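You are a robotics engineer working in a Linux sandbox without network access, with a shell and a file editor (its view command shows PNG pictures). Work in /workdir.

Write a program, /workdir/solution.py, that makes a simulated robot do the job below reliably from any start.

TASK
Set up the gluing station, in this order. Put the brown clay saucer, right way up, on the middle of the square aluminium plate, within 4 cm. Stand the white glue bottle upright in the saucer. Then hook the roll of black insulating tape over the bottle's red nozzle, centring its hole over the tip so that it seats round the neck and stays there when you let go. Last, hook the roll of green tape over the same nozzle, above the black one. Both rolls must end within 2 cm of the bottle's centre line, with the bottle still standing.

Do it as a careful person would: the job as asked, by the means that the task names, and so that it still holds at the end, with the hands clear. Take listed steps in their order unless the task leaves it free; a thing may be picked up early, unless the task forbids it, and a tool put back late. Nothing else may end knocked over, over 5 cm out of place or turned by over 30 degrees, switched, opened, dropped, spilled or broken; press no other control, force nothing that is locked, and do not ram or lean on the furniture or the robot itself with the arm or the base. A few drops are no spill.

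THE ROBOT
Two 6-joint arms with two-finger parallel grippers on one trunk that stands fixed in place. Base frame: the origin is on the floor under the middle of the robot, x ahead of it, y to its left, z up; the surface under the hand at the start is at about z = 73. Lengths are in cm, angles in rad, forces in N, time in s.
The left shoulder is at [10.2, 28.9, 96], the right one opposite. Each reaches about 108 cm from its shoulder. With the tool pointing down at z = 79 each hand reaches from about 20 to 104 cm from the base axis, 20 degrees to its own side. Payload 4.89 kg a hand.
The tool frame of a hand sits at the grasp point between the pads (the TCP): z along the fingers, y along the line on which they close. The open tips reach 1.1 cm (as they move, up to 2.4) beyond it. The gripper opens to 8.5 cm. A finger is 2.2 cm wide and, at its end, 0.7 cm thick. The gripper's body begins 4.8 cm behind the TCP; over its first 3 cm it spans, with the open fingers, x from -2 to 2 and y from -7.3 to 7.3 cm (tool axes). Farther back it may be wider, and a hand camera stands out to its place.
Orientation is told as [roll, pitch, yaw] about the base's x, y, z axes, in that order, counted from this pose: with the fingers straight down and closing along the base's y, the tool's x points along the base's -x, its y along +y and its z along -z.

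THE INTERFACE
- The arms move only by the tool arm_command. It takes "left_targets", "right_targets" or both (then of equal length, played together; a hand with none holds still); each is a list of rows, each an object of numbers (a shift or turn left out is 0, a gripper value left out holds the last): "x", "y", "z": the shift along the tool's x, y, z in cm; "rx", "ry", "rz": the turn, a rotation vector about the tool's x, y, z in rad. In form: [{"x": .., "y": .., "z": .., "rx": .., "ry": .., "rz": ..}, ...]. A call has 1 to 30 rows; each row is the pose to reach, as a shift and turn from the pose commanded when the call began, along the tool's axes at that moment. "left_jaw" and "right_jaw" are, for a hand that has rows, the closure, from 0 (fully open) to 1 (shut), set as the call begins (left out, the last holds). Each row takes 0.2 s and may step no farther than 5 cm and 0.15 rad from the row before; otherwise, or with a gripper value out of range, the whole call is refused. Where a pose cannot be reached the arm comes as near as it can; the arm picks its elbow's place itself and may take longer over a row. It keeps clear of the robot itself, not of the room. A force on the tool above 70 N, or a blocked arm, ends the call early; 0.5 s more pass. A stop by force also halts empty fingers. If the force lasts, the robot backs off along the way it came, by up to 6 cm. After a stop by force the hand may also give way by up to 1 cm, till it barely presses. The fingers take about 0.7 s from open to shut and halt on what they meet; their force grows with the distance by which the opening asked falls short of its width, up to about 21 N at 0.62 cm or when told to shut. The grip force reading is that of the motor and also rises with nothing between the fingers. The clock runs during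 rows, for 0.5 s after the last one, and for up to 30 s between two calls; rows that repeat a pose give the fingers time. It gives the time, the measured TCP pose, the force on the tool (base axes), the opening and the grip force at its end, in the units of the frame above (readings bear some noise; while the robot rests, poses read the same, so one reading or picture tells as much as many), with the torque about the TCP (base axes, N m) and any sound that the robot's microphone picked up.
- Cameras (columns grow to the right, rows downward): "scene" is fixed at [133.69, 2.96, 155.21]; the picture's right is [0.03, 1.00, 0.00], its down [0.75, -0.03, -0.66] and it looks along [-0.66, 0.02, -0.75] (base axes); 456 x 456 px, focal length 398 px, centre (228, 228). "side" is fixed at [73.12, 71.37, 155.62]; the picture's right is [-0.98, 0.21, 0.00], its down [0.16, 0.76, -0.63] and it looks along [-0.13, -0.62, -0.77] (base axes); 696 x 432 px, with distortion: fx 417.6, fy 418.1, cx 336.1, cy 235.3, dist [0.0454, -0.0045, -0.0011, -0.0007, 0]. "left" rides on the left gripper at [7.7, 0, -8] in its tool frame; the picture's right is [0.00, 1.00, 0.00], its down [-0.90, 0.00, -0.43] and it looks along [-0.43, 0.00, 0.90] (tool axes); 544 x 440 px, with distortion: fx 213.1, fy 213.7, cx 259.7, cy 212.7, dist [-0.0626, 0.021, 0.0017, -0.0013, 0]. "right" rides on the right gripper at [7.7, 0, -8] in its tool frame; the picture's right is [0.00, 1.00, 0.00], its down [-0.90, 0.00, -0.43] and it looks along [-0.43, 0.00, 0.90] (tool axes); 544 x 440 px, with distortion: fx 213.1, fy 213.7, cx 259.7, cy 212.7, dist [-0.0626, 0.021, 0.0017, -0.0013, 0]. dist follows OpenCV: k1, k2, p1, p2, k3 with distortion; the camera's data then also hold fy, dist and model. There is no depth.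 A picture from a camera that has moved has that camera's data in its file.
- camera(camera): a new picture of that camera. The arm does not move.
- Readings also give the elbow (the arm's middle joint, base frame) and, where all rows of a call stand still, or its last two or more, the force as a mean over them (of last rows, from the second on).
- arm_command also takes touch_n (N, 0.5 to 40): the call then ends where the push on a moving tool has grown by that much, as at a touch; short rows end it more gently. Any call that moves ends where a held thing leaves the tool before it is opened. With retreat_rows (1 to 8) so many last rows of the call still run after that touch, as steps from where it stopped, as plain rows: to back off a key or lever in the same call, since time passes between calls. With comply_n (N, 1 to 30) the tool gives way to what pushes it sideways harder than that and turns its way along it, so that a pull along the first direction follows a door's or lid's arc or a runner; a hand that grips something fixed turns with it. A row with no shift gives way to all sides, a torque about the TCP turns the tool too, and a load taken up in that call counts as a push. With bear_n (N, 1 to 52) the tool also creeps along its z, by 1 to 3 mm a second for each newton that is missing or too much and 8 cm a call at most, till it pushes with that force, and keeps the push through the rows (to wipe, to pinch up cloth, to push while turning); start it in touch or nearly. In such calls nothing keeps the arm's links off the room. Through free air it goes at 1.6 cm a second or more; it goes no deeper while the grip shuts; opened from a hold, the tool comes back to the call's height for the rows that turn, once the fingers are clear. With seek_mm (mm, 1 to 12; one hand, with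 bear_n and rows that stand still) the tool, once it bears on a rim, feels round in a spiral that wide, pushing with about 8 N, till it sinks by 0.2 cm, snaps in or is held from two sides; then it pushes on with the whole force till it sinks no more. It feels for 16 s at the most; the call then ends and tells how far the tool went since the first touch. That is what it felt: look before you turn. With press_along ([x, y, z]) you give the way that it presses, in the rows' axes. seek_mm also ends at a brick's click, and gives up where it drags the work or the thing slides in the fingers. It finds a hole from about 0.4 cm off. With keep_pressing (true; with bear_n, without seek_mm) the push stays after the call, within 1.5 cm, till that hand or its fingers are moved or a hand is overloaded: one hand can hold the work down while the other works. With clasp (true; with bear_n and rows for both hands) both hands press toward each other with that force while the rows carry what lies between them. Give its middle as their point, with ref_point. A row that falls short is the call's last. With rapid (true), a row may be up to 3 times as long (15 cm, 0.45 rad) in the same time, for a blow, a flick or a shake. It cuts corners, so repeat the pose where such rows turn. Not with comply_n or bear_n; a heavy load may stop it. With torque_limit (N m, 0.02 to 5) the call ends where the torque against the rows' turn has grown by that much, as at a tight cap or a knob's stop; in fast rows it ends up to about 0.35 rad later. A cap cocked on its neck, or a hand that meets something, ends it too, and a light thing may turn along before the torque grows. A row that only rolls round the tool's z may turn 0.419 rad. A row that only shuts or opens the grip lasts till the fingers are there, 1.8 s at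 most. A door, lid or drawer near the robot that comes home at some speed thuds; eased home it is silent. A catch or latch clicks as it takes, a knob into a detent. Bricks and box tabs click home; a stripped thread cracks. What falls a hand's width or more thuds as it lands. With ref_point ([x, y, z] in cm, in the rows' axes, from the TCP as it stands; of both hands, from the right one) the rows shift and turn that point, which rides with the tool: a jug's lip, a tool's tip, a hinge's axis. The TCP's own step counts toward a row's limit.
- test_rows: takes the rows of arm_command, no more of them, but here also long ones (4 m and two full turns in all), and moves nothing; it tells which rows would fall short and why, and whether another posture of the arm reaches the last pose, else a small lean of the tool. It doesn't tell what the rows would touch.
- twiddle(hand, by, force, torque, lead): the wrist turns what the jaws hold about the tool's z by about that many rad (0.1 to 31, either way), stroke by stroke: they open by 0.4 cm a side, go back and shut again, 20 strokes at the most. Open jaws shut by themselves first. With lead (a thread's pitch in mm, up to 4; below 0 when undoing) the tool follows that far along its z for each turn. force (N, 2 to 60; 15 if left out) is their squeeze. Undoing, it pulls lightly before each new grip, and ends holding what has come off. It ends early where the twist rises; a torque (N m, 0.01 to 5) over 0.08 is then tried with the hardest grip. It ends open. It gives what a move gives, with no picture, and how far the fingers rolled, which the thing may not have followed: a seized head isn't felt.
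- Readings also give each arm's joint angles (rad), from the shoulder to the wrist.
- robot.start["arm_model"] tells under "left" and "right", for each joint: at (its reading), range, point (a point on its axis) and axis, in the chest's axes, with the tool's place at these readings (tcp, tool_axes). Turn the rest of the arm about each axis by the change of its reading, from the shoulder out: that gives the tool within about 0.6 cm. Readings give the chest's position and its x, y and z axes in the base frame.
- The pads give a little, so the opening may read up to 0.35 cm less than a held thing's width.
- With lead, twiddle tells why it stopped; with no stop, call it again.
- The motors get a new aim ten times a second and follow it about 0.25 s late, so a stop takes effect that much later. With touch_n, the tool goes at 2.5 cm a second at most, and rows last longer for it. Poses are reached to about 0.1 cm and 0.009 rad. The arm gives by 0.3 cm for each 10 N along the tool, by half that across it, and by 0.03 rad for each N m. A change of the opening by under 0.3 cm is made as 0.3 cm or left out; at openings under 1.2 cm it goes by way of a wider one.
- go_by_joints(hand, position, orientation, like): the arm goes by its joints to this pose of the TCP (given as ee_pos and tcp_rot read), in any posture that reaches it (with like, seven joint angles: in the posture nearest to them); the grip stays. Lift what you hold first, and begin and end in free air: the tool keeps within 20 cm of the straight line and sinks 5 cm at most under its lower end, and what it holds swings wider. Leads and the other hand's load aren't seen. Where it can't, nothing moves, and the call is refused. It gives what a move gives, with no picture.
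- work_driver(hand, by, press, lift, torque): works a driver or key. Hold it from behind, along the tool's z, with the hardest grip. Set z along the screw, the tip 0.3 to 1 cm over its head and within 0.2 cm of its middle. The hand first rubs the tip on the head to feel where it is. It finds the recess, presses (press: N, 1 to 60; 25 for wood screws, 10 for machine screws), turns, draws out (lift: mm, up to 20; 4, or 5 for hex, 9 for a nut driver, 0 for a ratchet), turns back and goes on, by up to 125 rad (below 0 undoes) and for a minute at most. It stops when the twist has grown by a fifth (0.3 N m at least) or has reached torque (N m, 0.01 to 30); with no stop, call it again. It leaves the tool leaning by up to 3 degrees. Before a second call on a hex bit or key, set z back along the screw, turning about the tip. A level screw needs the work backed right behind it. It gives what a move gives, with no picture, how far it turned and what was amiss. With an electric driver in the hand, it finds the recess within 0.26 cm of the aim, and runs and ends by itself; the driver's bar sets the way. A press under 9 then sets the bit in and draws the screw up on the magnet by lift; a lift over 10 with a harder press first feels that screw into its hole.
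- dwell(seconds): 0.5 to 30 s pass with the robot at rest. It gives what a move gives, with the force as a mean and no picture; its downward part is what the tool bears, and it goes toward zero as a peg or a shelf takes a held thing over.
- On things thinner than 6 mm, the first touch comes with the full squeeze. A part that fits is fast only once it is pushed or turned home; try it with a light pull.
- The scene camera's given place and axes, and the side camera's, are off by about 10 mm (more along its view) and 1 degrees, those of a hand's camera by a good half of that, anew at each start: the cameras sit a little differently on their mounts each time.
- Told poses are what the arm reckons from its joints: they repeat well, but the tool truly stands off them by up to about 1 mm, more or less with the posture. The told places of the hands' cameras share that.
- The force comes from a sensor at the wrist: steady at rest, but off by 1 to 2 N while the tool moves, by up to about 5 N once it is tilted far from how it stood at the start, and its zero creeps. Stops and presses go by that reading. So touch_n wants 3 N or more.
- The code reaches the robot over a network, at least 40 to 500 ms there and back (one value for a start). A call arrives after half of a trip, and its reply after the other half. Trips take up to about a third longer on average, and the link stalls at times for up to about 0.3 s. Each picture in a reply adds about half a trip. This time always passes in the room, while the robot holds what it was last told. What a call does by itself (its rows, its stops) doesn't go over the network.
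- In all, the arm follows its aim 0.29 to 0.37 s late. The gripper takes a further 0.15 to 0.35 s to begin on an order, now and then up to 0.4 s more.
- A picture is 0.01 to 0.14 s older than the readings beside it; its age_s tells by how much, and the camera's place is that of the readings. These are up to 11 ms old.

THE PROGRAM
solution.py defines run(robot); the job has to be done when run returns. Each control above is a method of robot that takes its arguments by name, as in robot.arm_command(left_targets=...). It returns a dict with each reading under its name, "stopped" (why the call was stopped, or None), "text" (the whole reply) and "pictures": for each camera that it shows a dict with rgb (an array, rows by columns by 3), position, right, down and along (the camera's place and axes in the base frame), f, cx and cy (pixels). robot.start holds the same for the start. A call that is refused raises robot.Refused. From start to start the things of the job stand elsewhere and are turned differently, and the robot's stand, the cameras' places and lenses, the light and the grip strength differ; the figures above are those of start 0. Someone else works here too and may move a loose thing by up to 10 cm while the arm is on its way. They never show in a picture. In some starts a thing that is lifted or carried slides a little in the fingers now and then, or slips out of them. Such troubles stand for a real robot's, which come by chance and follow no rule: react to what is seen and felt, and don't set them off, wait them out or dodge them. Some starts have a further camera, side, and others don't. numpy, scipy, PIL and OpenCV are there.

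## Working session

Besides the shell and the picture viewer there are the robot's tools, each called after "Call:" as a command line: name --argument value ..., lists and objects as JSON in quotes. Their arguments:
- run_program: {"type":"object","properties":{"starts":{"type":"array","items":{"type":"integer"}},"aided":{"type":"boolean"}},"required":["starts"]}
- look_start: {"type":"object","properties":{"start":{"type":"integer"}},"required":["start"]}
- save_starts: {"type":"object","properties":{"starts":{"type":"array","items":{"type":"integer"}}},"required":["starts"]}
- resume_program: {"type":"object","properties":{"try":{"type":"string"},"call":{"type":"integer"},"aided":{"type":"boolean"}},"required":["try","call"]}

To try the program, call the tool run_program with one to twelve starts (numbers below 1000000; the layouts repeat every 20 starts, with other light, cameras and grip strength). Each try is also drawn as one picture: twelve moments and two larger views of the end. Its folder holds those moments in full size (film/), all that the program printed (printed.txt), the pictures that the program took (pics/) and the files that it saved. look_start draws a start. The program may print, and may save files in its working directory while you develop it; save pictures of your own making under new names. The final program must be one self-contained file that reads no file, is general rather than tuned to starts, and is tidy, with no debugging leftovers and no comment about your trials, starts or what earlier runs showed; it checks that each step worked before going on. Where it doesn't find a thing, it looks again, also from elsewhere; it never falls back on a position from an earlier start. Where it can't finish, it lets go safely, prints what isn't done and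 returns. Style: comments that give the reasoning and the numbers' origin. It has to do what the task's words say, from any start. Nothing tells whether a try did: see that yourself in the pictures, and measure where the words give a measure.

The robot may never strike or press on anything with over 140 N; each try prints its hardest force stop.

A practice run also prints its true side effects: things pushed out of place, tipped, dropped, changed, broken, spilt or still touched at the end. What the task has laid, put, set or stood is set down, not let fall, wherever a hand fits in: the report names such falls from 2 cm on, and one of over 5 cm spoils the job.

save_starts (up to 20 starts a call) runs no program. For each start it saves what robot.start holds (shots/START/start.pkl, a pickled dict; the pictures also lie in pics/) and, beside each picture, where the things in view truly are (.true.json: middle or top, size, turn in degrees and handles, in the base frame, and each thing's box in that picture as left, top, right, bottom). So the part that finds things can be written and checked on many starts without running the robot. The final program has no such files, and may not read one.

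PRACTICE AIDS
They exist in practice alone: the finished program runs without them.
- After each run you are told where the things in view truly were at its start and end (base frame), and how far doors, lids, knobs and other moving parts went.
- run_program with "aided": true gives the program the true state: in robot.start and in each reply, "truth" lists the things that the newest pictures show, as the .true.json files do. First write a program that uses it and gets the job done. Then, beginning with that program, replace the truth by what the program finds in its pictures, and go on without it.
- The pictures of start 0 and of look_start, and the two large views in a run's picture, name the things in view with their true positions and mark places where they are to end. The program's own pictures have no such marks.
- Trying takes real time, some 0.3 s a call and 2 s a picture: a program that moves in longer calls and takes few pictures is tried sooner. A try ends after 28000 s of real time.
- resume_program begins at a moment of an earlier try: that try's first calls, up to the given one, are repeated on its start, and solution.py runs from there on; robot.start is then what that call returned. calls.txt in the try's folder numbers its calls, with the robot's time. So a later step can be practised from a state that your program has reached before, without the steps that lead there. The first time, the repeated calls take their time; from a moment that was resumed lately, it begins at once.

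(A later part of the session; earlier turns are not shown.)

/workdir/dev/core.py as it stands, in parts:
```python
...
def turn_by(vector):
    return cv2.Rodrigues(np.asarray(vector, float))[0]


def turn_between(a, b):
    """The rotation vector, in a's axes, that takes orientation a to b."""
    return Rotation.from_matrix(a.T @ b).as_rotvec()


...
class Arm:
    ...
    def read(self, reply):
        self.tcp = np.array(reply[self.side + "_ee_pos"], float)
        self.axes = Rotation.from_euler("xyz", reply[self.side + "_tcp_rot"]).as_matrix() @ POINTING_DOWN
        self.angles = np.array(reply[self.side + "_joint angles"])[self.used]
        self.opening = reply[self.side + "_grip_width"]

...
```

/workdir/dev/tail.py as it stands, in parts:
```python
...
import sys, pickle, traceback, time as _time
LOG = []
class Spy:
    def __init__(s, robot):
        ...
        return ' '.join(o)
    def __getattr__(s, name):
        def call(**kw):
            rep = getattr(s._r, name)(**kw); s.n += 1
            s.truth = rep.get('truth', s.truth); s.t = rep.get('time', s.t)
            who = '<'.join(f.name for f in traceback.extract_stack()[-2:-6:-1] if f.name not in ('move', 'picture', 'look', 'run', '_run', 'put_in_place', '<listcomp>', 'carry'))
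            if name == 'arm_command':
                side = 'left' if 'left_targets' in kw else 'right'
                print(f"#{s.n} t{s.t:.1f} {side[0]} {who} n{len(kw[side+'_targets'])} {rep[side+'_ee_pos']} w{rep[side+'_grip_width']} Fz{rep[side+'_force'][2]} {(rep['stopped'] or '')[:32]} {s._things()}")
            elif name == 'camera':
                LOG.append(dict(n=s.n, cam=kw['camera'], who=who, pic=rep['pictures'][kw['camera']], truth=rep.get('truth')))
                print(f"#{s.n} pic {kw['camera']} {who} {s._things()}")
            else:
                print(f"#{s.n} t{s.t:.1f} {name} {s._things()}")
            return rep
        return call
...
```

Call:
run_program --starts '[20,21,22,24,25,26,27,28,29,30,31,32]' --aided true

```text
start 20: the program ran to its end; ended at 184 s after 96 calls; force stops 0; side effects: none; picture: runs/008_start20/film.png
truly, at the start (base frame, cm): clay saucer middle [78.8, 23.0, 74.2], turned 7.0 degrees; aluminium base plate top [89.1, 0.4, 74.3], turned 0.0 degrees; glue bottle middle [63.3, 36.1, 81.7], turned -119.0 degrees; plant saucer top [78.8, 23.0, 73.5], turned 7.0 degrees; insulating tape middle [62.2, 46.0, 73.9], turned 106.0 degrees; insulating tape middle [75.3, -30.5, 73.9], turned 148.0 degrees; force sensor middle [65.1, -15.4, 75.5], turned 10.0 degrees; adapter flange middle [59.1, -21.6, 74.0], turned 0.0 degrees; thumb nut middle [63.9, -22.6, 73.5], turned 0.0 degrees
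truly, at the end (base frame, cm): clay saucer middle [89.1, 0.4, 75.5], turned -14.0 degrees; aluminium base plate top [89.1, 0.4, 74.3], turned 0.0 degrees; glue bottle middle [89.3, 0.5, 83.5], turned -139.0 degrees; plant saucer top [89.1, 0.4, 74.8], turned -14.0 degrees; insulating tape middle [89.4, 0.5, 87.8], turned 77.0 degrees; insulating tape middle [89.4, 0.5, 89.7], turned 176.0 degrees; short wooden stick middle [72.5, -39.7, 73.3], turned to 0.0 degrees (shut 0.0, open 100.0); short wooden stick middle [75.8, -44.8, 73.3], turned to 0.0 degrees (shut 0.0, open 100.0); short wooden stick middle [79.0, -49.8, 73.3], turned -57.0 degrees; adapter flange middle [59.1, -21.6, 74.0], turned 0.0 degrees; thumb nut middle [63.9, -22.6, 73.5], turned 0.0 degrees; short wooden stick middle [82.3, -54.8, 73.3], turned to -0.0 degrees (shut 0.0, open 100.0); force sensor middle [65.1, -15.4, 75.5], turned 10.0 degrees; long wooden stick middle [93.5, -72.8, 98.2], turned to -0.0 degrees (shut 0.0, open 100.0); short wooden stick middle [85.5, -59.9, 73.3], turned to -0.0 degrees (shut 0.0, open 100.0)
truly, parts that move: sensor case lid turns from 0 (shut) to 105 (open) degrees: -0 at the start, -0 to -0 on the way, -0 at the end; short wooden stick turns from 0 (shut) to 100 (open) degrees: 0 at the start, 0 to 0 on the way, 0 at the end; short wooden stick turns from 0 (shut) to 100 (open) degrees: 0 at the start, 0 to 0 on the way, 0 at the end; short wooden stick turns from 0 (shut) to 100 (open) degrees: -0 at the start, -0 to -0 on the way, -0 at the end; short wooden stick turns from 0 (shut) to 100 (open) degrees: -0 at the start, -0 to -0 on the way, -0 at the end; vice handle turns from 0 (shut) to 4368 (open) degrees: 708.4 at the start, 708.4 to 708.4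 on the way, 708.4 at the end; long wooden stick turns from 0 (shut) to 100 (open) degrees: -0 at the start, -0 to -0 on the way, -0 at the end

start 21: the program ran to its end; ended at 178 s after 94 calls; force stops 0; side effects: none; picture: runs/008_start21/film.png
truly, at the start (base frame, cm): clay saucer middle [70.0, 3.6, 74.2], turned -40.0 degrees; aluminium base plate top [94.1, 0.4, 74.3], turned 0.0 degrees; glue bottle middle [83.7, 22.0, 81.7], turned -121.0 degrees; plant saucer top [70.0, 3.6, 73.5], turned -40.0 degrees; insulating tape middle [80.1, 37.6, 73.9], turned 14.0 degrees; insulating tape middle [94.1, -42.0, 73.9], turned 174.0 degrees; adapter flange middle [64.1, -21.6, 74.0], turned 0.0 degrees; force sensor middle [70.1, -15.4, 75.5], turned 10.0 degrees; thumb nut middle [68.9, -22.6, 73.5], turned 0.0 degrees
truly, at the end (base frame, cm): clay saucer middle [94.4, 0.8, 75.5], turned -73.0 degrees; aluminium base plate top [94.1, 0.4, 74.3], turned 0.0 degrees; glue bottle middle [94.5, 0.8, 83.5], turned -132.0 degrees; plant saucer top [94.4, 0.8, 74.8], turned -73.0 degrees; insulating tape middle [94.5, 0.7, 87.8], turned -28.0 degrees; insulating tape middle [94.4, 0.8, 89.7], turned -160.0 degrees; short wooden stick middle [77.5, -39.7, 73.3], turned to 0.0 degrees (shut 0.0, open 100.0); short wooden stick middle [80.8, -44.8, 73.3], turned to 0.0 degrees (shut 0.0, open 100.0); adapter flange middle [64.1, -21.6, 74.0], turned 0.0 degrees; short wooden stick middle [84.0, -49.8, 73.3], turned -57.0 degrees; thumb nut middle [68.9, -22.6, 73.5], turned 0.0 degrees; short wooden stick middle [87.3, -54.8, 73.3], turned to -0.0 degrees (shut 0.0, open 100.0); force sensor middle [70.1, -15.4, 75.5], turned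 10.0 degrees
truly, parts that move: short wooden stick turns from 0 (shut) to 100 (open) degrees: 0 at the start, 0 to 0 on the way, 0 at the end; short wooden stick turns from 0 (shut) to 100 (open) degrees: 0 at the start, 0 to 0 on the way, 0 at the end; short wooden stick turns from 0 (shut) to 100 (open) degrees: -0 at the start, -0 to -0 on the way, -0 at the end; short wooden stick turns from 0 (shut) to 100 (open) degrees: -0 at the start, -0 to -0 on the way, -0 at the end; sensor case lid turns from 0 (shut) to 105 (open) degrees: -0 at the start, -0 to -0 on the way, -0 at the end; long wooden stick turns from 0 (shut) to 100 (open) degrees: -0 at the start, -0 to -0 on the way, -0 at the end; vice handle turns from 0 (shut) to 4368 (open) degrees: 708.4 at the start, 708.4 to 708.4 on the way, 708.4 at the end; vice jaw slides from 0 (shut) to 36 (open) mm: 5.9 at the start, 5.9 to 5.9 on the way, 5.9 at the end

start 22: the program ran to its end; ended at 187 s after 107 calls; force stops 0; side effects: none; picture: runs/008_start22/film.png
truly, at the start (base frame, cm): clay saucer middle [52.8, 0.2, 74.2], turned 88.0 degrees; aluminium base plate top [84.1, 0.4, 74.3], turned 0.0 degrees; glue bottle middle [75.0, 23.9, 81.7], turned -152.0 degrees; plant saucer top [52.8, 0.2, 73.5], turned 88.0 degrees; insulating tape middle [52.0, 34.8, 73.9], turned 7.0 degrees; insulating tape middle [71.8, -38.0, 73.9], turned 103.0 degrees; force sensor middle [60.1, -15.4, 75.5], turned 10.0 degrees; thumb nut middle [58.9, -22.6, 73.5], turned 0.0 degrees; adapter flange middle [54.1, -21.6, 74.0], turned 0.0 degrees; short wooden stick middle [67.5, -39.7, 73.3], turned to 0.0 degrees (shut 0.0, open 100.0); short wooden stick middle [70.8, -44.8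, 73.3], turned to 0.0 degrees (shut 0.0, open 100.0)
truly, at the end (base frame, cm): clay saucer middle [83.5, -0.5, 75.5], turned 117.0 degrees; aluminium base plate top [84.1, 0.4, 74.3], turned 0.0 degrees; glue bottle middle [83.2, -0.7, 83.5], turned -167.0 degrees; plant saucer top [83.5, -0.5, 74.8], turned 117.0 degrees; insulating tape middle [83.3, -0.7, 87.8], turned -34.0 degrees; insulating tape middle [83.3, -0.7, 89.7], turned 126.0 degrees; short wooden stick middle [67.5, -39.7, 73.3], turned to 0.0 degrees (shut 0.0, open 100.0); short wooden stick middle [70.8, -44.8, 73.3], turned to 0.0 degrees (shut 0.0, open 100.0); short wooden stick middle [74.0, -49.8, 73.3], turned -57.0 degrees; short wooden stick middle [77.3, -54.8, 73.3], turned to -0.0 degrees (shut 0.0, open 100.0); long wooden stick middle [88.5, -72.8, 103.8], turned 0.0 degrees; long wooden stick middle [88.5, -72.8, 109.4], turned to 0.0 degrees (shut 0.0, open 100.0); thumb nut middle [58.9, -22.6, 73.5], turned 0.0 degrees; long wooden stick middle [88.5, -72.8, 98.2], turned to -0.0 degrees (shut 0.0, open 100.0); adapter flange middle [54.1, -21.6, 74.0], turned 0.0 degrees; short wooden stick middle [80.5, -59.9, 73.3], turned to -0.0 degrees (shut 0.0, open 100.0)
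truly, parts that move: short wooden stick turns from 0 (shut) to 100 (open) degrees: 0 at the start, 0 to 0 on the way, 0 at the end; short wooden stick turns from 0 (shut) to 100 (open) degrees: 0 at the start, 0 to 0 on the way, 0 at the end; sensor case lid turns from 0 (shut) to 105 (open) degrees: -0 at the start, -0 to -0 on the way, -0 at the end; short wooden stick turns from 0 (shut) to 100 (open) degrees: -0 at the start, -0 to -0 on the way, -0 at the end; short wooden stick turns from 0 (shut) to 100 (open) degrees: -0 at the start, -0 to -0 on the way, -0 at the end; long wooden stick turns from 0 (shut) to 100 (open) degrees: 0 at the start, 0 to 0 on the way, 0 at the end; long wooden stick turns from 0 (shut) to 100 (open) degrees: -0 at the start, -0 to -0 on the way, -0 at the end; vice handle turns from 0 (shut) to 4368 (open) degrees: 708.4 at the start, 708.4 to 708.4 on the way, 708.4 at the end
The saucer: it has been moved.

start 24: the program ran to its end; ended at 182 s after 94 calls; force stops 0; side effects: none; picture: runs/008_start24/film.png
truly, at the start (base frame, cm): clay saucer middle [74.0, 11.3, 74.2], turned 11.0 degrees; aluminium base plate top [94.1, 5.4, 74.3], turned 0.0 degrees; glue bottle middle [93.7, 28.9, 81.7], turned 105.0 degrees; plant saucer top [74.0, 11.3, 73.5], turned 11.0 degrees; insulating tape middle [72.8, 38.0, 73.9], turned -22.0 degrees; insulating tape middle [73.0, -31.0, 73.9], turned 133.0 degrees; adapter flange middle [64.1, -16.6, 74.0], turned 0.0 degrees; force sensor middle [70.1, -10.4, 75.5], turned 10.0 degrees; thumb nut middle [68.9, -17.6, 73.5], turned 0.0 degrees
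truly, at the end (base frame, cm): clay saucer middle [94.3, 6.0, 75.5], turned 15.0 degrees; aluminium base plate top [94.1, 5.4, 74.3], turned 0.0 degrees; glue bottle middle [94.1, 6.0, 83.5], turned 92.0 degrees; plant saucer top [94.3, 6.0, 74.8], turned 15.0 degrees; insulating tape middle [94.1, 6.0, 87.8], turned -40.0 degrees; insulating tape middle [94.1, 6.1, 89.7], turned 153.0 degrees; short wooden stick middle [77.7, -34.8, 73.3], turned to 0.0 degrees (shut 0.0, open 100.0); short wooden stick middle [80.9, -39.8, 73.3], turned to 0.0 degrees (shut 0.0, open 100.0); short wooden stick middle [84.1, -44.9, 73.3], turned -57.0 degrees; short wooden stick middle [87.4, -49.9, 73.3], turned to -0.0 degrees (shut 0.0, open 100.0); adapter flange middle [64.1, -16.6, 74.0], turned 0.0 degrees; long wooden stick middle [98.5, -67.8, 103.8], turned 0.0 degrees; thumb nut middle [68.9, -17.6, 73.5], turned 0.0 degrees; long wooden stick middle [98.5, -67.8, 98.2], turned to -0.0 degrees (shut 0.0, open 100.0)
truly, parts that move: short wooden stick turns from 0 (shut) to 100 (open) degrees: 0 at the start, 0 to 0 on the way, 0 at the end; short wooden stick turns from 0 (shut) to 100 (open) degrees: 0 at the start, 0 to 0 on the way, 0 at the end; short wooden stick turns from 0 (shut) to 100 (open) degrees: -0 at the start, -0 to -0 on the way, -0 at the end; short wooden stick turns from 0 (shut) to 100 (open) degrees: -0 at the start, -0 to -0 on the way, -0 at the end; vice handle turns from 0 (shut) to 4368 (open) degrees: 708.4 at the start, 708.4 to 708.4 on the way, 708.4 at the end; long wooden stick turns from 0 (shut) to 100 (open) degrees: -0 at the start, -0 to -0 on the way, -0 at the end; sensor case lid turns from 0 (shut) to 105 (open) degrees: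 -0 at the start, -0 to -0 on the way, -0 at the end; vice jaw slides from 0 (shut) to 36 (open) mm: 5.9 at the start, 5.9 to 5.9 on the way, 5.9 at the end

start 25: the program ran to its end; ended at 172 s after 96 calls; force stops 0; side effects: none; picture: runs/008_start25/film.png
truly, at the start (base frame, cm): clay saucer middle [72.9, 1.2, 74.2], turned -161.0 degrees; aluminium base plate top [94.1, 0.4, 74.3], turned 0.0 degrees; glue bottle middle [97.4, 44.4, 81.7], turned 8.0 degrees; plant saucer top [72.9, 1.2, 73.5], turned -161.0 degrees; insulating tape middle [72.4, 29.4, 73.9], turned 144.0 degrees; insulating tape middle [100.3, -35.7, 73.9], turned 68.0 degrees; adapter flange middle [64.1, -21.6, 74.0], turned 0.0 degrees; force sensor middle [70.1, -15.4, 75.5], turned 10.0 degrees; thumb nut middle [68.9, -22.6, 73.5], turned 0.0 degrees
truly, at the end (base frame, cm): clay saucer middle [94.1, 0.0, 75.5], turned 174.0 degrees; aluminium base plate top [94.1, 0.4, 74.3], turned 0.0 degrees; glue bottle middle [94.1, -0.1, 83.5], turned -19.0 degrees; plant saucer top [94.1, 0.0, 74.8], turned 174.0 degrees; insulating tape middle [94.1, -0.1, 87.8], turned 127.0 degrees; insulating tape middle [94.1, -0.1, 89.7], turned 99.0 degrees; short wooden stick middle [77.5, -39.7, 73.3], turned to 0.0 degrees (shut 0.0, open 100.0); short wooden stick middle [80.8, -44.8, 73.3], turned to 0.0 degrees (shut 0.0, open 100.0); adapter flange middle [64.1, -21.6, 74.0], turned 0.0 degrees; short wooden stick middle [84.0, -49.8, 73.3], turned -57.0 degrees; thumb nut middle [68.9, -22.6, 73.5], turned 0.0 degrees; short wooden stick middle [87.3, -54.8, 73.3], turned to -0.0 degrees (shut 0.0, open 100.0); force sensor middle [70.1, -15.4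, 75.5], turned 10.0 degrees
truly, parts that move: short wooden stick turns from 0 (shut) to 100 (open) degrees: 0 at the start, 0 to 0 on the way, 0 at the end; short wooden stick turns from 0 (shut) to 100 (open) degrees: 0 at the start, 0 to 0 on the way, 0 at the end; short wooden stick turns from 0 (shut) to 100 (open) degrees: -0 at the start, -0 to -0 on the way, -0 at the end; short wooden stick turns from 0 (shut) to 100 (open) degrees: -0 at the start, -0 to -0 on the way, -0 at the end; sensor case lid turns from 0 (shut) to 105 (open) degrees: -0 at the start, -0 to -0 on the way, -0 at the end; long wooden stick turns from 0 (shut) to 100 (open) degrees: -0 at the start, -0 to -0 on the way, -0 at the end; vice jaw slides from 0 (shut) to 36 (open) mm: 5.9 at the start, 5.9 to 5.9 on the way, 5.9 at the end; long wooden stick turns from 0 (shut) to 100 (open) degrees: -0 at the start, -0 to -0 on the way, -0 at the end

start 26: the program ran to its end; ended at 211 s after 124 calls; force stops 0; side effects: none; picture: runs/008_start26/film.png
truly, at the start (base frame, cm): clay saucer middle [62.6, -5.0, 74.2], turned 3.0 degrees; aluminium base plate top [84.1, -4.6, 74.3], turned 0.0 degrees; glue bottle middle [59.5, 37.6, 81.7], turned -63.0 degrees; plant saucer top [62.6, -5.0, 73.5], turned 3.0 degrees; insulating tape middle [76.4, 40.4, 73.9], turned -122.0 degrees; insulating tape middle [83.0, -37.3, 73.9], turned 31.0 degrees; force sensor middle [60.1, -20.4, 75.5], turned 10.0 degrees; adapter flange middle [54.1, -26.6, 74.0], turned 0.0 degrees; thumb nut middle [58.9, -27.6, 73.5], turned 0.0 degrees
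truly, at the end (base frame, cm): clay saucer middle [84.4, -4.3, 75.5], turned 25.0 degrees; aluminium base plate top [84.1, -4.6, 74.3], turned 0.0 degrees; glue bottle middle [84.2, -4.3, 83.5], turned -96.0 degrees; plant saucer top [84.4, -4.3, 74.8], turned 25.0 degrees; insulating tape middle [84.2, -4.3, 87.8], turned -151.0 degrees; insulating tape middle [84.2, -4.3, 89.7], turned 56.0 degrees; short wooden stick middle [67.5, -44.7, 73.3], turned to 0.0 degrees (shut 0.0, open 100.0); short wooden stick middle [70.8, -49.8, 73.3], turned to 0.0 degrees (shut 0.0, open 100.0); short wooden stick middle [74.0, -54.8, 73.3], turned -57.0 degrees; thumb nut middle [58.9, -27.6, 73.5], turned 0.0 degrees; adapter flange middle [54.1, -26.6, 74.0], turned 0.0 degrees; force sensor middle [60.1, -20.4, 75.5], turned 10.0 degrees; short wooden stick middle [77.3, -59.8, 73.3], turned to -0.0 degrees (shut 0.0, open 100.0); short wooden stick middle [80.5, -64.9, 73.3], turned to -0.0 degrees (shut 0.0, open 100.0); long wooden stick middle [88.5, -77.8, 98.2], turned to -0.0 degrees (shut 0.0, open 100.0); long wooden stick middle [88.5, -77.8, 92.6], turned to -0.0 degrees (shut 0.0, open 100.0)
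truly, parts that move: sensor case lid turns from 0 (shut) to 105 (open) degrees: -0 at the start, -0 to -0 on the way, -0 at the end; short wooden stick turns from 0 (shut) to 100 (open) degrees: 0 at the start, 0 to 0 on the way, 0 at the end; short wooden stick turns from 0 (shut) to 100 (open) degrees: 0 at the start, 0 to 0 on the way, 0 at the end; short wooden stick turns from 0 (shut) to 100 (open) degrees: -0 at the start, -0 to -0 on the way, -0 at the end; short wooden stick turns from 0 (shut) to 100 (open) degrees: -0 at the start, -0 to -0 on the way, -0 at the end; long wooden stick turns from 0 (shut) to 100 (open) degrees: -0 at the start, -0 to -0 on the way, -0 at the end; long wooden stick turns from 0 (shut) to 100 (open) degrees: -0 at the start, -0 to -0 on the way, -0 at the end; long wooden stick turns from 0 (shut) to 100 (open) degrees: -0 at the start, -0 to -0 on the way, -0 at the end
The glue bottle: it slipped out of the fingers.
The green roll: it has been moved.

start 27: the program ran to its end; ended at 187 s after 94 calls; force stops 0; side effects: none; picture: runs/008_start27/film.png
truly, at the start (base frame, cm): clay saucer middle [66.2, 26.2, 74.2], turned 7.0 degrees; aluminium base plate top [89.1, -4.6, 74.3], turned 0.0 degrees; glue bottle middle [94.0, 42.7, 81.7], turned -65.0 degrees; plant saucer top [66.2, 26.2, 73.5], turned 7.0 degrees; insulating tape middle [73.5, 41.2, 73.9], turned -44.0 degrees; insulating tape middle [68.2, -8.0, 73.9], turned -37.0 degrees; force sensor middle [65.1, -20.4, 75.5], turned 10.0 degrees; adapter flange middle [59.1, -26.6, 74.0], turned 0.0 degrees
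truly, at the end (base frame, cm): clay saucer middle [89.0, -4.1, 75.5], turned -8.0 degrees; aluminium base plate top [89.1, -4.6, 74.3], turned 0.0 degrees; glue bottle middle [89.3, -3.9, 83.5], turned -95.0 degrees; plant saucer top [89.0, -4.1, 74.8], turned -8.0 degrees; insulating tape middle [89.3, -3.9, 87.8], turned -72.0 degrees; insulating tape middle [89.3, -4.0, 89.7], turned -27.0 degrees; short wooden stick middle [72.5, -44.7, 73.3], turned to 0.0 degrees (shut 0.0, open 100.0); short wooden stick middle [75.8, -49.8, 73.3], turned to 0.0 degrees (shut 0.0, open 100.0); adapter flange middle [59.1, -26.6, 74.0], turned 0.0 degrees; thumb nut middle [63.9, -27.6, 73.5], turned 0.0 degrees; short wooden stick middle [79.0, -54.8, 73.3], turned -57.0 degrees; force sensor middle [65.1, -20.4, 75.5], turned 10.0 degrees; short wooden stick middle [82.3, -59.8, 73.3], turned to -0.0 degrees (shut 0.0, open 100.0)
truly, parts that move: sensor case lid turns from 0 (shut) to 105 (open) degrees: -0 at the start, -0 to -0 on the way, -0 at the end; short wooden stick turns from 0 (shut) to 100 (open) degrees: 0 at the start, 0 to 0 on the way, 0 at the end; short wooden stick turns from 0 (shut) to 100 (open) degrees: 0 at the start, 0 to 0 on the way, 0 at the end; short wooden stick turns from 0 (shut) to 100 (open) degrees: -0 at the start, -0 to -0 on the way, -0 at the end; short wooden stick turns from 0 (shut) to 100 (open) degrees: -0 at the start, -0 to -0 on the way, -0 at the end

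start 28: the program ran to its end; ended at 165 s after 94 calls; force stops 0; side effects: none; picture: runs/008_start28/film.png
truly, at the start (base frame, cm): clay saucer middle [58.3, 5.6, 74.2], turned 105.0 degrees; aluminium base plate top [84.1, 0.4, 74.3], turned 0.0 degrees; glue bottle middle [74.2, 23.1, 81.7], turned -160.0 degrees; plant saucer top [58.3, 5.6, 73.5], turned 105.0 degrees; insulating tape middle [58.4, 33.6, 73.9], turned -178.0 degrees; insulating tape middle [73.8, -20.5, 73.9], turned -2.0 degrees; force sensor middle [60.1, -15.4, 75.5], turned 10.0 degrees; adapter flange middle [54.1, -21.6, 74.0], turned 0.0 degrees; thumb nut middle [58.9, -22.6, 73.5], turned 0.0 degrees; short wooden stick middle [67.5, -39.7, 73.3], turned to 0.0 degrees (shut 0.0, open 100.0)
truly, at the end (base frame, cm): clay saucer middle [84.1, 0.7, 75.5], turned 83.0 degrees; aluminium base plate top [84.1, 0.4, 74.3], turned 0.0 degrees; glue bottle middle [84.1, 0.5, 83.5], turned -172.0 degrees; plant saucer top [84.1, 0.7, 74.8], turned 83.0 degrees; insulating tape middle [84.1, 0.5, 87.8], turned 164.0 degrees; insulating tape middle [84.1, 0.5, 89.7], turned -20.0 degrees; short wooden stick middle [67.5, -39.7, 73.3], turned to 0.0 degrees (shut 0.0, open 100.0); short wooden stick middle [70.8, -44.8, 73.3], turned to 0.0 degrees (shut 0.0, open 100.0); short wooden stick middle [74.0, -49.8, 73.3], turned -57.0 degrees; short wooden stick middle [77.3, -54.8, 73.3], turned to -0.0 degrees (shut 0.0, open 100.0); long wooden stick middle [88.5, -72.8, 103.8], turned 0.0 degrees; long wooden stick middle [88.5, -72.8, 109.4], turned to 0.0 degrees (shut 0.0, open 100.0); thumb nut middle [58.9, -22.6, 73.5], turned 0.0 degrees; long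 wooden stick middle [88.5, -72.8, 98.2], turned to -0.0 degrees (shut 0.0, open 100.0); adapter flange middle [54.1, -21.6, 74.0], turned 0.0 degrees; short wooden stick middle [80.5, -59.9, 73.3], turned to -0.0 degrees (shut 0.0, open 100.0)
truly, parts that move: short wooden stick turns from 0 (shut) to 100 (open) degrees: 0 at the start, 0 to 0 on the way, 0 at the end; sensor case lid turns from 0 (shut) to 105 (open) degrees: -0 at the start, -0 to -0 on the way, -0 at the end; short wooden stick turns from 0 (shut) to 100 (open) degrees: 0 at the start, 0 to 0 on the way, 0 at the end; short wooden stick turns from 0 (shut) to 100 (open) degrees: 0 at the start, 0 to 0 on the way, 0 at the end; short wooden stick turns from 0 (shut) to 100 (open) degrees: -0 at the start, -0 to -0 on the way, -0 at the end; short wooden stick turns from 0 (shut) to 100 (open) degrees: -0 at the start, -0 to -0 on the way, -0 at the end; long wooden stick turns from 0 (shut) to 100 (open) degrees: 0 at the start, 0 to 0 on the way, 0 at the end; long wooden stick turns from 0 (shut) to 100 (open) degrees: -0 at the start, -0 to -0 on the way, -0 at the end

start 29: the program ran to its end; ended at 176 s after 97 calls; force stops 0; side effects: none; picture: runs/008_start29/film.png
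truly, at the start (base frame, cm): clay saucer middle [63.2, 10.3, 74.2], turned -42.0 degrees; aluminium base plate top [89.1, 0.4, 74.3], turned 0.0 degrees; glue bottle middle [75.9, 37.3, 81.7], turned 98.0 degrees; plant saucer top [63.2, 10.3, 73.5], turned -42.0 degrees; insulating tape middle [69.6, 54.5, 73.9], turned 143.0 degrees; insulating tape middle [76.3, -23.2, 73.9], turned -75.0 degrees; force sensor middle [65.1, -15.4, 75.5], turned 10.0 degrees; adapter flange middle [59.1, -21.6, 74.0], turned 0.0 degrees; thumb nut middle [63.9, -22.6, 73.5], turned 0.0 degrees
truly, at the end (base frame, cm): clay saucer middle [89.2, 1.0, 75.5], turned -66.0 degrees; aluminium base plate top [89.1, 0.4, 74.3], turned 0.0 degrees; glue bottle middle [89.1, 1.1, 83.5], turned 75.0 degrees; plant saucer top [89.2, 1.0, 74.8], turned -66.0 degrees; insulating tape middle [89.2, 1.0, 87.8], turned 86.0 degrees; insulating tape middle [89.2, 1.1, 89.7], turned -92.0 degrees; short wooden stick middle [72.5, -39.7, 73.3], turned to 0.0 degrees (shut 0.0, open 100.0); short wooden stick middle [75.8, -44.8, 73.3], turned to 0.0 degrees (shut 0.0, open 100.0); short wooden stick middle [79.0, -49.8, 73.3], turned -57.0 degrees; adapter flange middle [59.1, -21.6, 74.0], turned 0.0 degrees; thumb nut middle [63.9, -22.6, 73.5], turned 0.0 degrees; short wooden stick middle [82.3, -54.8, 73.3], turned to -0.0 degrees (shut 0.0, open 100.0); force sensor middle [65.1, -15.4, 75.5], turned 10.0 degrees; long wooden stick middle [93.5, -72.8, 98.2], turned to -0.0 degrees (shut 0.0, open 100.0); short wooden stick middle [85.5, -59.9, 73.3], turned to -0.0 degrees (shut 0.0, open 100.0); vice handle middle [85.1, -70.6, 78.0], turned to 708.4 degrees (shut 0.0, open 4368.0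)
truly, parts that move: sensor case lid turns from 0 (shut) to 105 (open) degrees: -0 at the start, -0 to -0 on the way, -0 at the end; short wooden stick turns from 0 (shut) to 100 (open) degrees: 0 at the start, 0 to 0 on the way, 0 at the end; short wooden stick turns from 0 (shut) to 100 (open) degrees: 0 at the start, 0 to 0 on the way, 0 at the end; short wooden stick turns from 0 (shut) to 100 (open) degrees: -0 at the start, -0 to -0 on the way, -0 at the end; short wooden stick turns from 0 (shut) to 100 (open) degrees: -0 at the start, -0 to -0 on the way, -0 at the end; vice handle turns from 0 (shut) to 4368 (open) degrees: 708.4 at the start, 708.4 to 708.4 on the way, 708.4 at the end; long wooden stick turns from 0 (shut) to 100 (open) degrees: -0 at the start, -0 to -0 on the way, -0 at the end

start 30: the program ran to its end; ended at 184 s after 97 calls; force stops 0; side effects: none; picture: runs/008_start30/film.png
truly, at the start (base frame, cm): clay saucer middle [63.8, 10.1, 74.2], turned -79.0 degrees; aluminium base plate top [94.1, 5.4, 74.3], turned 0.0 degrees; glue bottle middle [84.2, 49.9, 81.7], turned -147.0 degrees; plant saucer top [63.8, 10.1, 73.5], turned -79.0 degrees; insulating tape middle [63.7, 45.0, 73.9], turned 39.0 degrees; insulating tape middle [89.4, -23.5, 73.9], turned -159.0 degrees; adapter flange middle [64.1, -16.6, 74.0], turned 0.0 degrees
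truly, at the end (base frame, cm): clay saucer middle [93.7, 5.7, 75.5], turned -130.0 degrees; aluminium base plate top [94.1, 5.4, 74.3], turned 0.0 degrees; glue bottle middle [93.7, 5.8, 83.5], turned -175.0 degrees; plant saucer top [93.7, 5.7, 74.8], turned -130.0 degrees; insulating tape middle [93.7, 5.8, 87.8], turned 13.0 degrees; insulating tape middle [93.7, 5.8, 89.7], turned -144.0 degrees; short wooden stick middle [77.5, -34.7, 73.3], turned to 0.0 degrees (shut 0.0, open 100.0); short wooden stick middle [80.8, -39.8, 73.3], turned to 0.0 degrees (shut 0.0, open 100.0); short wooden stick middle [84.0, -44.8, 73.3], turned -57.0 degrees; short wooden stick middle [87.3, -49.8, 73.3], turned to -0.0 degrees (shut 0.0, open 100.0); adapter flange middle [64.1, -16.6, 74.0], turned 0.0 degrees; thumb nut middle [68.9, -17.6, 73.5], turned 0.0 degrees; long wooden stick middle [98.5, -67.8, 103.8], turned 0.0 degrees
truly, parts that move: short wooden stick turns from 0 (shut) to 100 (open) degrees: 0 at the start, 0 to 0 on the way, 0 at the end; short wooden stick turns from 0 (shut) to 100 (open) degrees: 0 at the start, 0 to 0 on the way, 0 at the end; short wooden stick turns from 0 (shut) to 100 (open) degrees: -0 at the start, -0 to -0 on the way, -0 at the end; short wooden stick turns from 0 (shut) to 100 (open) degrees: -0 at the start, -0 to -0 on the way, -0 at the end; vice handle turns from 0 (shut) to 4368 (open) degrees: 708.4 at the start, 708.4 to 708.4 on the way, 708.4 at the end; long wooden stick turns from 0 (shut) to 100 (open) degrees: -0 at the start, -0 to -0 on the way, -0 at the end; short wooden stick turns from 0 (shut) to 100 (open) degrees: 0 at the start, 0 to 0 on the way, 0 at the end; sensor case lid turns from 0 (shut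) to 105 (open) degrees: -0 at the start, -0 to -0 on the way, -0 at the end

start 31: the program ran to its end; ended at 182 s after 98 calls; force stops 0; side effects: none; picture: runs/008_start31/film.png
truly, at the start (base frame, cm): clay saucer middle [64.4, 21.9, 74.2], turned -178.0 degrees; aluminium base plate top [89.1, 0.4, 74.3], turned 0.0 degrees; glue bottle middle [83.1, 26.6, 81.7], turned 46.0 degrees; plant saucer top [64.4, 21.9, 73.5], turned -178.0 degrees; insulating tape middle [77.0, 36.0, 73.9], turned -56.0 degrees; insulating tape middle [78.5, -42.5, 73.9], turned -111.0 degrees; force sensor middle [65.1, -15.4, 75.5], turned 10.0 degrees; adapter flange middle [59.1, -21.6, 74.0], turned 0.0 degrees; thumb nut middle [63.9, -22.6, 73.5], turned 0.0 degrees
truly, at the end (base frame, cm): clay saucer middle [88.7, 0.5, 75.5], turned 173.0 degrees; aluminium base plate top [89.1, 0.4, 74.3], turned 0.0 degrees; glue bottle middle [88.9, 0.6, 83.5], turned 30.0 degrees; plant saucer top [88.7, 0.5, 74.8], turned 173.0 degrees; insulating tape middle [88.9, 0.5, 87.8], turned -78.0 degrees; insulating tape middle [88.9, 0.6, 89.7], turned -84.0 degrees; short wooden stick middle [72.5, -39.8, 73.3], turned to 0.0 degrees (shut 0.0, open 100.0); short wooden stick middle [75.7, -44.8, 73.3], turned to 0.0 degrees (shut 0.0, open 100.0); short wooden stick middle [79.0, -49.8, 73.3], turned -57.0 degrees; adapter flange middle [59.1, -21.6, 74.0], turned 0.0 degrees; thumb nut middle [63.9, -22.6, 73.5], turned 0.0 degrees; short wooden stick middle [82.3, -54.9, 73.3], turned to -0.0 degrees (shut 0.0, open 100.0); force sensor middle [65.1, -15.4, 75.5], turned 10.0 degrees; long wooden stick middle [93.5, -72.8, 103.8], turned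 0.0 degrees; long wooden stick middle [93.5, -72.8, 109.4], turned to 0.0 degrees (shut 0.0, open 100.0); long wooden stick middle [93.5, -72.8, 98.2], turned to -0.0 degrees (shut 0.0, open 100.0)
truly, parts that move: sensor case lid turns from 0 (shut) to 105 (open) degrees: -0 at the start, -0 to -0 on the way, -0 at the end; short wooden stick turns from 0 (shut) to 100 (open) degrees: 0 at the start, 0 to 0 on the way, 0 at the end; short wooden stick turns from 0 (shut) to 100 (open) degrees: 0 at the start, 0 to 0 on the way, 0 at the end; short wooden stick turns from 0 (shut) to 100 (open) degrees: -0 at the start, -0 to -0 on the way, -0 at the end; short wooden stick turns from 0 (shut) to 100 (open) degrees: -0 at the start, -0 to -0 on the way, -0 at the end; long wooden stick turns from 0 (shut) to 100 (open) degrees: 0 at the start, 0 to 0 on the way, 0 at the end; long wooden stick turns from 0 (shut) to 100 (open) degrees: -0 at the start, -0 to -0 on the way, -0 at the end; long wooden stick turns from 0 (shut) to 100 (open) degrees: -0 at the start, -0 to -0 on the way, -0 at the end

start 32: the program ran to its end; ended at 220 s after 110 calls; force stops 0; side effects: none; picture: runs/008_start32/film.png
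truly, at the start (base frame, cm): clay saucer middle [57.1, 22.9, 74.2], turned -91.0 degrees; aluminium base plate top [89.1, 0.4, 74.3], turned 0.0 degrees; glue bottle middle [81.0, 26.8, 81.7], turned 32.0 degrees; plant saucer top [57.1, 22.9, 73.5], turned -91.0 degrees; insulating tape middle [74.2, 54.3, 73.9], turned -168.0 degrees; insulating tape middle [82.4, -38.6, 73.9], turned 140.0 degrees; force sensor middle [65.1, -15.4, 75.5], turned 10.0 degrees; adapter flange middle [59.1, -21.6, 74.0], turned 0.0 degrees; thumb nut middle [63.9, -22.6, 73.5], turned 0.0 degrees
truly, at the end (base frame, cm): clay saucer middle [88.9, 0.5, 75.5], turned -66.0 degrees; aluminium base plate top [89.1, 0.4, 74.3], turned 0.0 degrees; glue bottle middle [88.8, 0.5, 83.5], turned 17.0 degrees; plant saucer top [88.9, 0.5, 74.8], turned -66.0 degrees; insulating tape middle [88.8, 0.5, 87.8], turned -135.0 degrees; insulating tape middle [88.8, 0.6, 89.7], turned 164.0 degrees; short wooden stick middle [72.5, -39.7, 73.3], turned to 0.0 degrees (shut 0.0, open 100.0); short wooden stick middle [75.8, -44.8, 73.3], turned to 0.0 degrees (shut 0.0, open 100.0); short wooden stick middle [79.0, -49.8, 73.3], turned -57.0 degrees; adapter flange middle [59.1, -21.6, 74.0], turned 0.0 degrees; thumb nut middle [63.9, -22.6, 73.5], turned 0.0 degrees; short wooden stick middle [82.3, -54.8, 73.3], turned to -0.0 degrees (shut 0.0, open 100.0); long wooden stick middle [93.5, -72.8, 103.8], turned 0.0 degrees; long wooden stick middle [93.5, -72.8, 109.4], turned to 0.0 degrees (shut 0.0, open 100.0); force sensor middle [65.1, -15.4, 75.5], turned 10.0 degrees; long wooden stick middle [93.5, -72.8, 98.2], turned to -0.0 degrees (shut 0.0, open 100.0)
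truly, parts that move: sensor case lid turns from 0 (shut) to 105 (open) degrees: -0 at the start, -0 to -0 on the way, -0 at the end; short wooden stick turns from 0 (shut) to 100 (open) degrees: 0 at the start, 0 to 0 on the way, 0 at the end; short wooden stick turns from 0 (shut) to 100 (open) degrees: 0 at the start, 0 to 0 on the way, 0 at the end; short wooden stick turns from 0 (shut) to 100 (open) degrees: -0 at the start, -0 to -0 on the way, -0 at the end; short wooden stick turns from 0 (shut) to 100 (open) degrees: -0 at the start, -0 to -0 on the way, -0 at the end; long wooden stick turns from 0 (shut) to 100 (open) degrees: 0 at the start, 0 to 0 on the way, 0 at the end; long wooden stick turns from 0 (shut) to 100 (open) degrees: -0 at the start, -0 to -0 on the way, -0 at the end; long wooden stick turns from 0 (shut) to 100 (open) degrees: -0 at the start, -0 to -0 on the way, -0 at the end
The saucer: it has been moved.
```

```bash
cd /workdir; grep -h -B4 -A12 "slipped" runs/008_start26/out.txt | cut -c1-170; echo; grep -h -B12 -A6 "been moved" runs/008_start26/out.txt | cut -c1-170; echo; grep -h -B12 -A3 "been moved" runs/008_start32/out.txt | cut -c1-170; python3 dev/t_meas.py 008; tail -n 30 runs/008_start26/calls.txt | head -5; ls runs/008_start26
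```

```text
#40 pic left watch<_spy_watch 
    watch glue bottle [59.6  37.58 73.  ]
#41 t78.3 l set_opening<pick n5 [58.75, 37.93, 87.99] w2.92 Fz-0.4  
#42 t79.7 l  n22 [61.34, 33.08, 90.88] w2.12 Fz-0.3 stopped in row 5 (left hand): th glu(59.4, 37.8, 81.8)t3
The glue bottle: it slipped out of the fingers.
#43 t82.0 l set_opening<let_go n5 [61.34, 33.06, 90.88] w4.4 Fz-0.7  glu(59.8, 37.8, 81.7)t0
#44 t84.6 l set_opening<let_go n5 [61.34, 33.06, 90.88] w8.52 Fz-0.7  
#45 t86.1 l let_go n4 [61.35, 33.03, 95.37] w8.52 Fz-1.2  
#46 t87.8 l travel<find n5 [62.15, 32.69, 98.32] w8.52 Fz-0.4  
#47 pic left watch<_spy_watch 
#48 t89.1 dwell 
#49 pic left watch<_spy_watch 
    watch glue bottle [59.87 37.7  73.  ]
#50 t91.2 l travel<find n6 [59.81, 37.66, 98.26] w8.52 Fz-0.8  
#51 pic left watch<_spy_watch 
    watch glue bottle [59.9  37.68 73.  ]
    choose left [-25. -51.] bearing -5

#90 t161.8 r travel<find n10 [83.15, -37.58, 98.3] w8.52 Fz0.6  
#91 pic right watch<_spy_watch 
#92 t163.0 dwell 
#93 pic right watch<_spy_watch 
    watch green roll [ 82.9  -37.21  74.21]
    choose right [24. 46.] bearing 4
#94 t165.4 r travel<pick n7 [82.36, -37.43, 87.15] w8.52 Fz0.6  
#95 pic right watch<_spy_watch 
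    watch green roll [ 82.9 -37.2  73. ]
#96 t169.7 r pick n5 [82.47, -37.43, 79.95] w8.52 Fz0.9  ins(76.6, -37.0, 73.9)t0
#97 pic right watch<_spy_watch ins(75.3, -37.0, 73.9)t0
    watch green roll None
The green roll: it has been moved.
#98 t171.4 r let_go n4 [82.44, -37.44, 84.38] w8.52 Fz0.6  
#99 t173.8 r travel<find n8 [82.85, -37.1, 98.31] w8.52 Fz0.1  
#100 pic right watch<_spy_watch 
#101 t175.0 dwell 
#102 pic right watch<_spy_watch 
    watch green roll [ 75.07 -36.94  73.  ]

#17 t35.0 dwell 
#18 pic left watch<_spy_watch 
    watch saucer [56.97 22.97 73.  ]
    choose left [-90. -27.] bearing -20
#19 t41.7 l travel<pick n23 [57.04, 33.05, 86.05] w2.28 Fz0.2  
#20 pic left watch<_spy_watch 
    watch saucer [56.87 23.29 73.  ]
#21 t44.1 l pick n5 [57.07, 32.95, 80.0] w2.28 Fz0.6  cla(59.9, 28.7, 74.2)t0
#22 pic left watch<_spy_watch cla(61.0, 30.7, 74.2)t0
#23 t45.8 dwell 
#24 pic left watch<_spy_watch 
    watch saucer [60.7  31.08 73.  ]
The saucer: it has been moved.
#25 t47.9 l let_go n4 [57.09, 35.58, 83.68] w2.28 Fz-0.5  
#26 t53.9 l travel<find n25 [60.7, 31.01, 98.27] w8.52 Fz0.9  
#27 pic left watch<_spy_watch 
008_start20 bm:-0.75/0.17 bn:-0.09/0.15 gf:+0.78/0.06 gm:+0.05/0.09 gn:+0.03/0.14 kf:+0.76/0.11 km:+0.08/0.12 kn:+0.05/0.15 sf:-0.75/0.20
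008_start21 bm:-0.29/0.12 bn:+0.10/0.08 gf:+0.45/0.14 gm:-0.06/0.20 gn:+0.03/0.06 kf:+0.10/0.02 km:-0.15/0.05 kn:+0.03/0.07 sf:-0.17/0.14
008_start22 bm:-0.55/0.09 bn:-0.00/0.16 gf:+0.58/0.07 gm:+0.03/0.10 gn:+0.11/0.14 kf:+0.35/0.05 km:+0.02/0.05 kn:+0.11/0.14 sf:-0.38/0.19
008_start24 bm:-0.40/0.20 bn:+0.07/0.20 gf:+0.94/0.18 gm:+0.06/0.19 gn:-0.03/0.16 kf:+0.10/0.15 km:-0.07/0.14 kn:+0.01/0.16 sf:-0.22/0.14
008_start25 bm:-0.61/0.14 bn:+0.02/0.11 gf:+0.50/0.18 gm:-0.03/0.14 gn:+0.01/0.13 kf:+0.66/0.09 km:+0.03/0.18 kn:+0.06/0.13 sf:-0.53/0.22
008_start26 bm:-0.70/0.22 bn:-0.07/0.18 gf:+1.21/0.16 gm:+0.32/0.18 gn:+0.10/0.22 kf:+0.81/0.27 km:+0.14/0.17 kn:+0.14/0.22 sf:-0.68/0.26
008_start27 bm:-0.49/0.18 bn:+0.07/0.25 gf:+0.52/0.04 gm:+0.02/0.20 gn:+0.06/0.21 kf:+0.40/0.04 km:-0.00/0.19 kn:+0.08/0.23 sf:-0.39/0.10
008_start28 bm:-0.64/0.13 bn:+0.01/0.10 gf:+0.49/0.08 gm:-0.02/0.10 gn:+0.05/0.12 kf:+0.84/0.08 km:+0.13/0.16 kn:+0.12/0.12 sf:-0.67/0.14
008_start29 bm:-0.43/0.13 bn:+0.01/0.12 gf:+0.48/0.16 gm:+0.02/0.10 gn:+0.06/0.11 kf:+0.19/0.16 km:-0.11/0.16 kn:-0.01/0.15 sf:-0.39/0.24
008_start30 bm:-0.15/0.11 bn:+0.16/0.11 gf:+0.82/0.12 gm:+0.11/0.12 gn:+0.15/0.11 kf:-0.02/0.15 km:-0.03/0.09 kn:+0.12/0.11 sf:-0.04/0.17
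008_start31 bm:-0.31/0.13 bn:+0.06/0.13 gf:+0.49/0.25 gm:-0.03/0.20 gn:+0.03/0.20 kf:+0.08/0.18 km:-0.17/0.16 kn:-0.03/0.15 sf:-0.29/0.26
008_start32 bm:-0.58/0.13 bn:-0.13/0.14 gf:+0.60/0.14 gm:-0.22/0.09 gn:-0.28/0.07 kf:+0.43/0.07 km:-0.13/0.11 kn:-0.05/0.14 sf:-0.48/0.20
95 165.5 s camera
96 169.7 s arm_command
97 169.8 s camera
98 171.4 s arm_command
99 173.8 s arm_command
calls.txt
film
film.png
log.pkl
out.txt
pics
printed.txt
solution.py
```

```bash
cd /workdir; python3 - <<'EOF'
p='/workdir/dev/tail.py'; s=open(p).read()
s=s.replace('''            rep = getattr(s._r, name)(**kw); s.n += 1
''','''            rep = s._drop(kw) if name == 'arm_command' else None
            if rep is None: rep = getattr(s._r, name)(**kw)
            s.n += 1
''')
s=s.replace('''    def __getattr__(s, name):''','''    def _drop(s, kw):
        """Test only: lets the load go part way through a move, to exercise the recovery."""
        f = sys._getframe(2); names = []
        while f:
            names.append(f.f_code.co_name)
            if f.f_code.co_name == 'carry': thing = f.f_locals['thing']
            f = f.f_back
        if 'carry' not in names: return None
        phase = names[names.index('carry') + 1]
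        key = (thing.name[:3], 'way' if phase not in ('hook', 'put_bottle', 'put_saucer', 'lower') else phase)
        if key not in DROPS: return None
        lo, hi = DROPS.pop(key)
        side = 'left' if 'left_targets' in kw else 'right'; rows = kw[side + '_targets']; jaw = kw[side + '_jaw']
        k = int(round(random.uniform(lo, hi) * len(rows)))
        V = np.array([[r[c] for c in ('x', 'y', 'z', 'rx', 'ry', 'rz')] for r in rows]); k = min(k, len(V) - 1)
        base = np.zeros(6)
        if k: s._r.arm_command(**{side + '_targets': rows[:k], side + '_jaw': jaw}); s.n += 1; base = V[k - 1]
        B = turn_by(base[3:])
        rest = [dict(zip(('x', 'y', 'z', 'rx', 'ry', 'rz'), np.r_[(v[:3] - base[:3]) @ B, turn_between(B, turn_by(v[3:]))].tolist())) for v in V[k:k + 4]]
        s._r.arm_command(**{side + '_targets': rest, side + '_jaw': max(0, jaw - 0.27)}); s.n += 1
        rep = s._r.arm_command(**{side + '_targets': [{}] * 2}); rep['stopped'] = 'the held thing left the tool (forced)'
        t = [t for t in rep.get('truth', []) if 'centre' in t and t['name'] in ('clay saucer', 'glue bottle', 'insulating tape')]
        print('FORCED', key, k, '/', len(V), rep[side + '_ee_pos'])
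        return rep
    def __getattr__(s, name):''')
s=s.replace("LOG = []\n","import random\nLOG = []\nDROPS = {}\n#DROPS\n")
open(p,'w').write(s)
EOF
cat > dev/build.sh <<'EOF'
#!/bin/sh
cd /workdir/dev
cat p[1-9]_*.py > core.py
if [ "$1" = final ]; then cp core.py ../solution.py; else cat core.py tail.py | sed "s|^#DROPS|$1|" > ../solution.py; fi
python3 -m py_compile ../solution.py && rm -rf ../__pycache__ && wc -l core.py
EOF
cat > dev/summ.py <<'EOF'
import sys,glob,re
for d in sorted(sum((glob.glob(f'/workdir/runs/{a}*') for a in sys.argv[1:]),[])):
    L=open(d+'/out.txt').read().split('\n'); print(d.split('/')[-1])
    for i,l in enumerate(L):
        if l.startswith('FORCED'):
            st=[]
            for m in L[i+1:i+7]: st+=re.findall(r'(?:cla|glu|ins)\([^)]*\)t\d+',m)
            print('  ',l[7:],'->',st[-1:] if st else '')
        elif l and l[0] not in '# s' and 'slipped' not in l: print('      ',l[:150])
EOF
dev/build.sh "DROPS = {('sau','way'):(0.2,0.9), ('glu',random.choice(['way','put_bottle'])):(0.1,0.7), ('bla',random.choice(['way','hook'])):(0.1,0.8), ('gre','hook'):(0.1,0.8)}"
```

```text
1038 core.py
```

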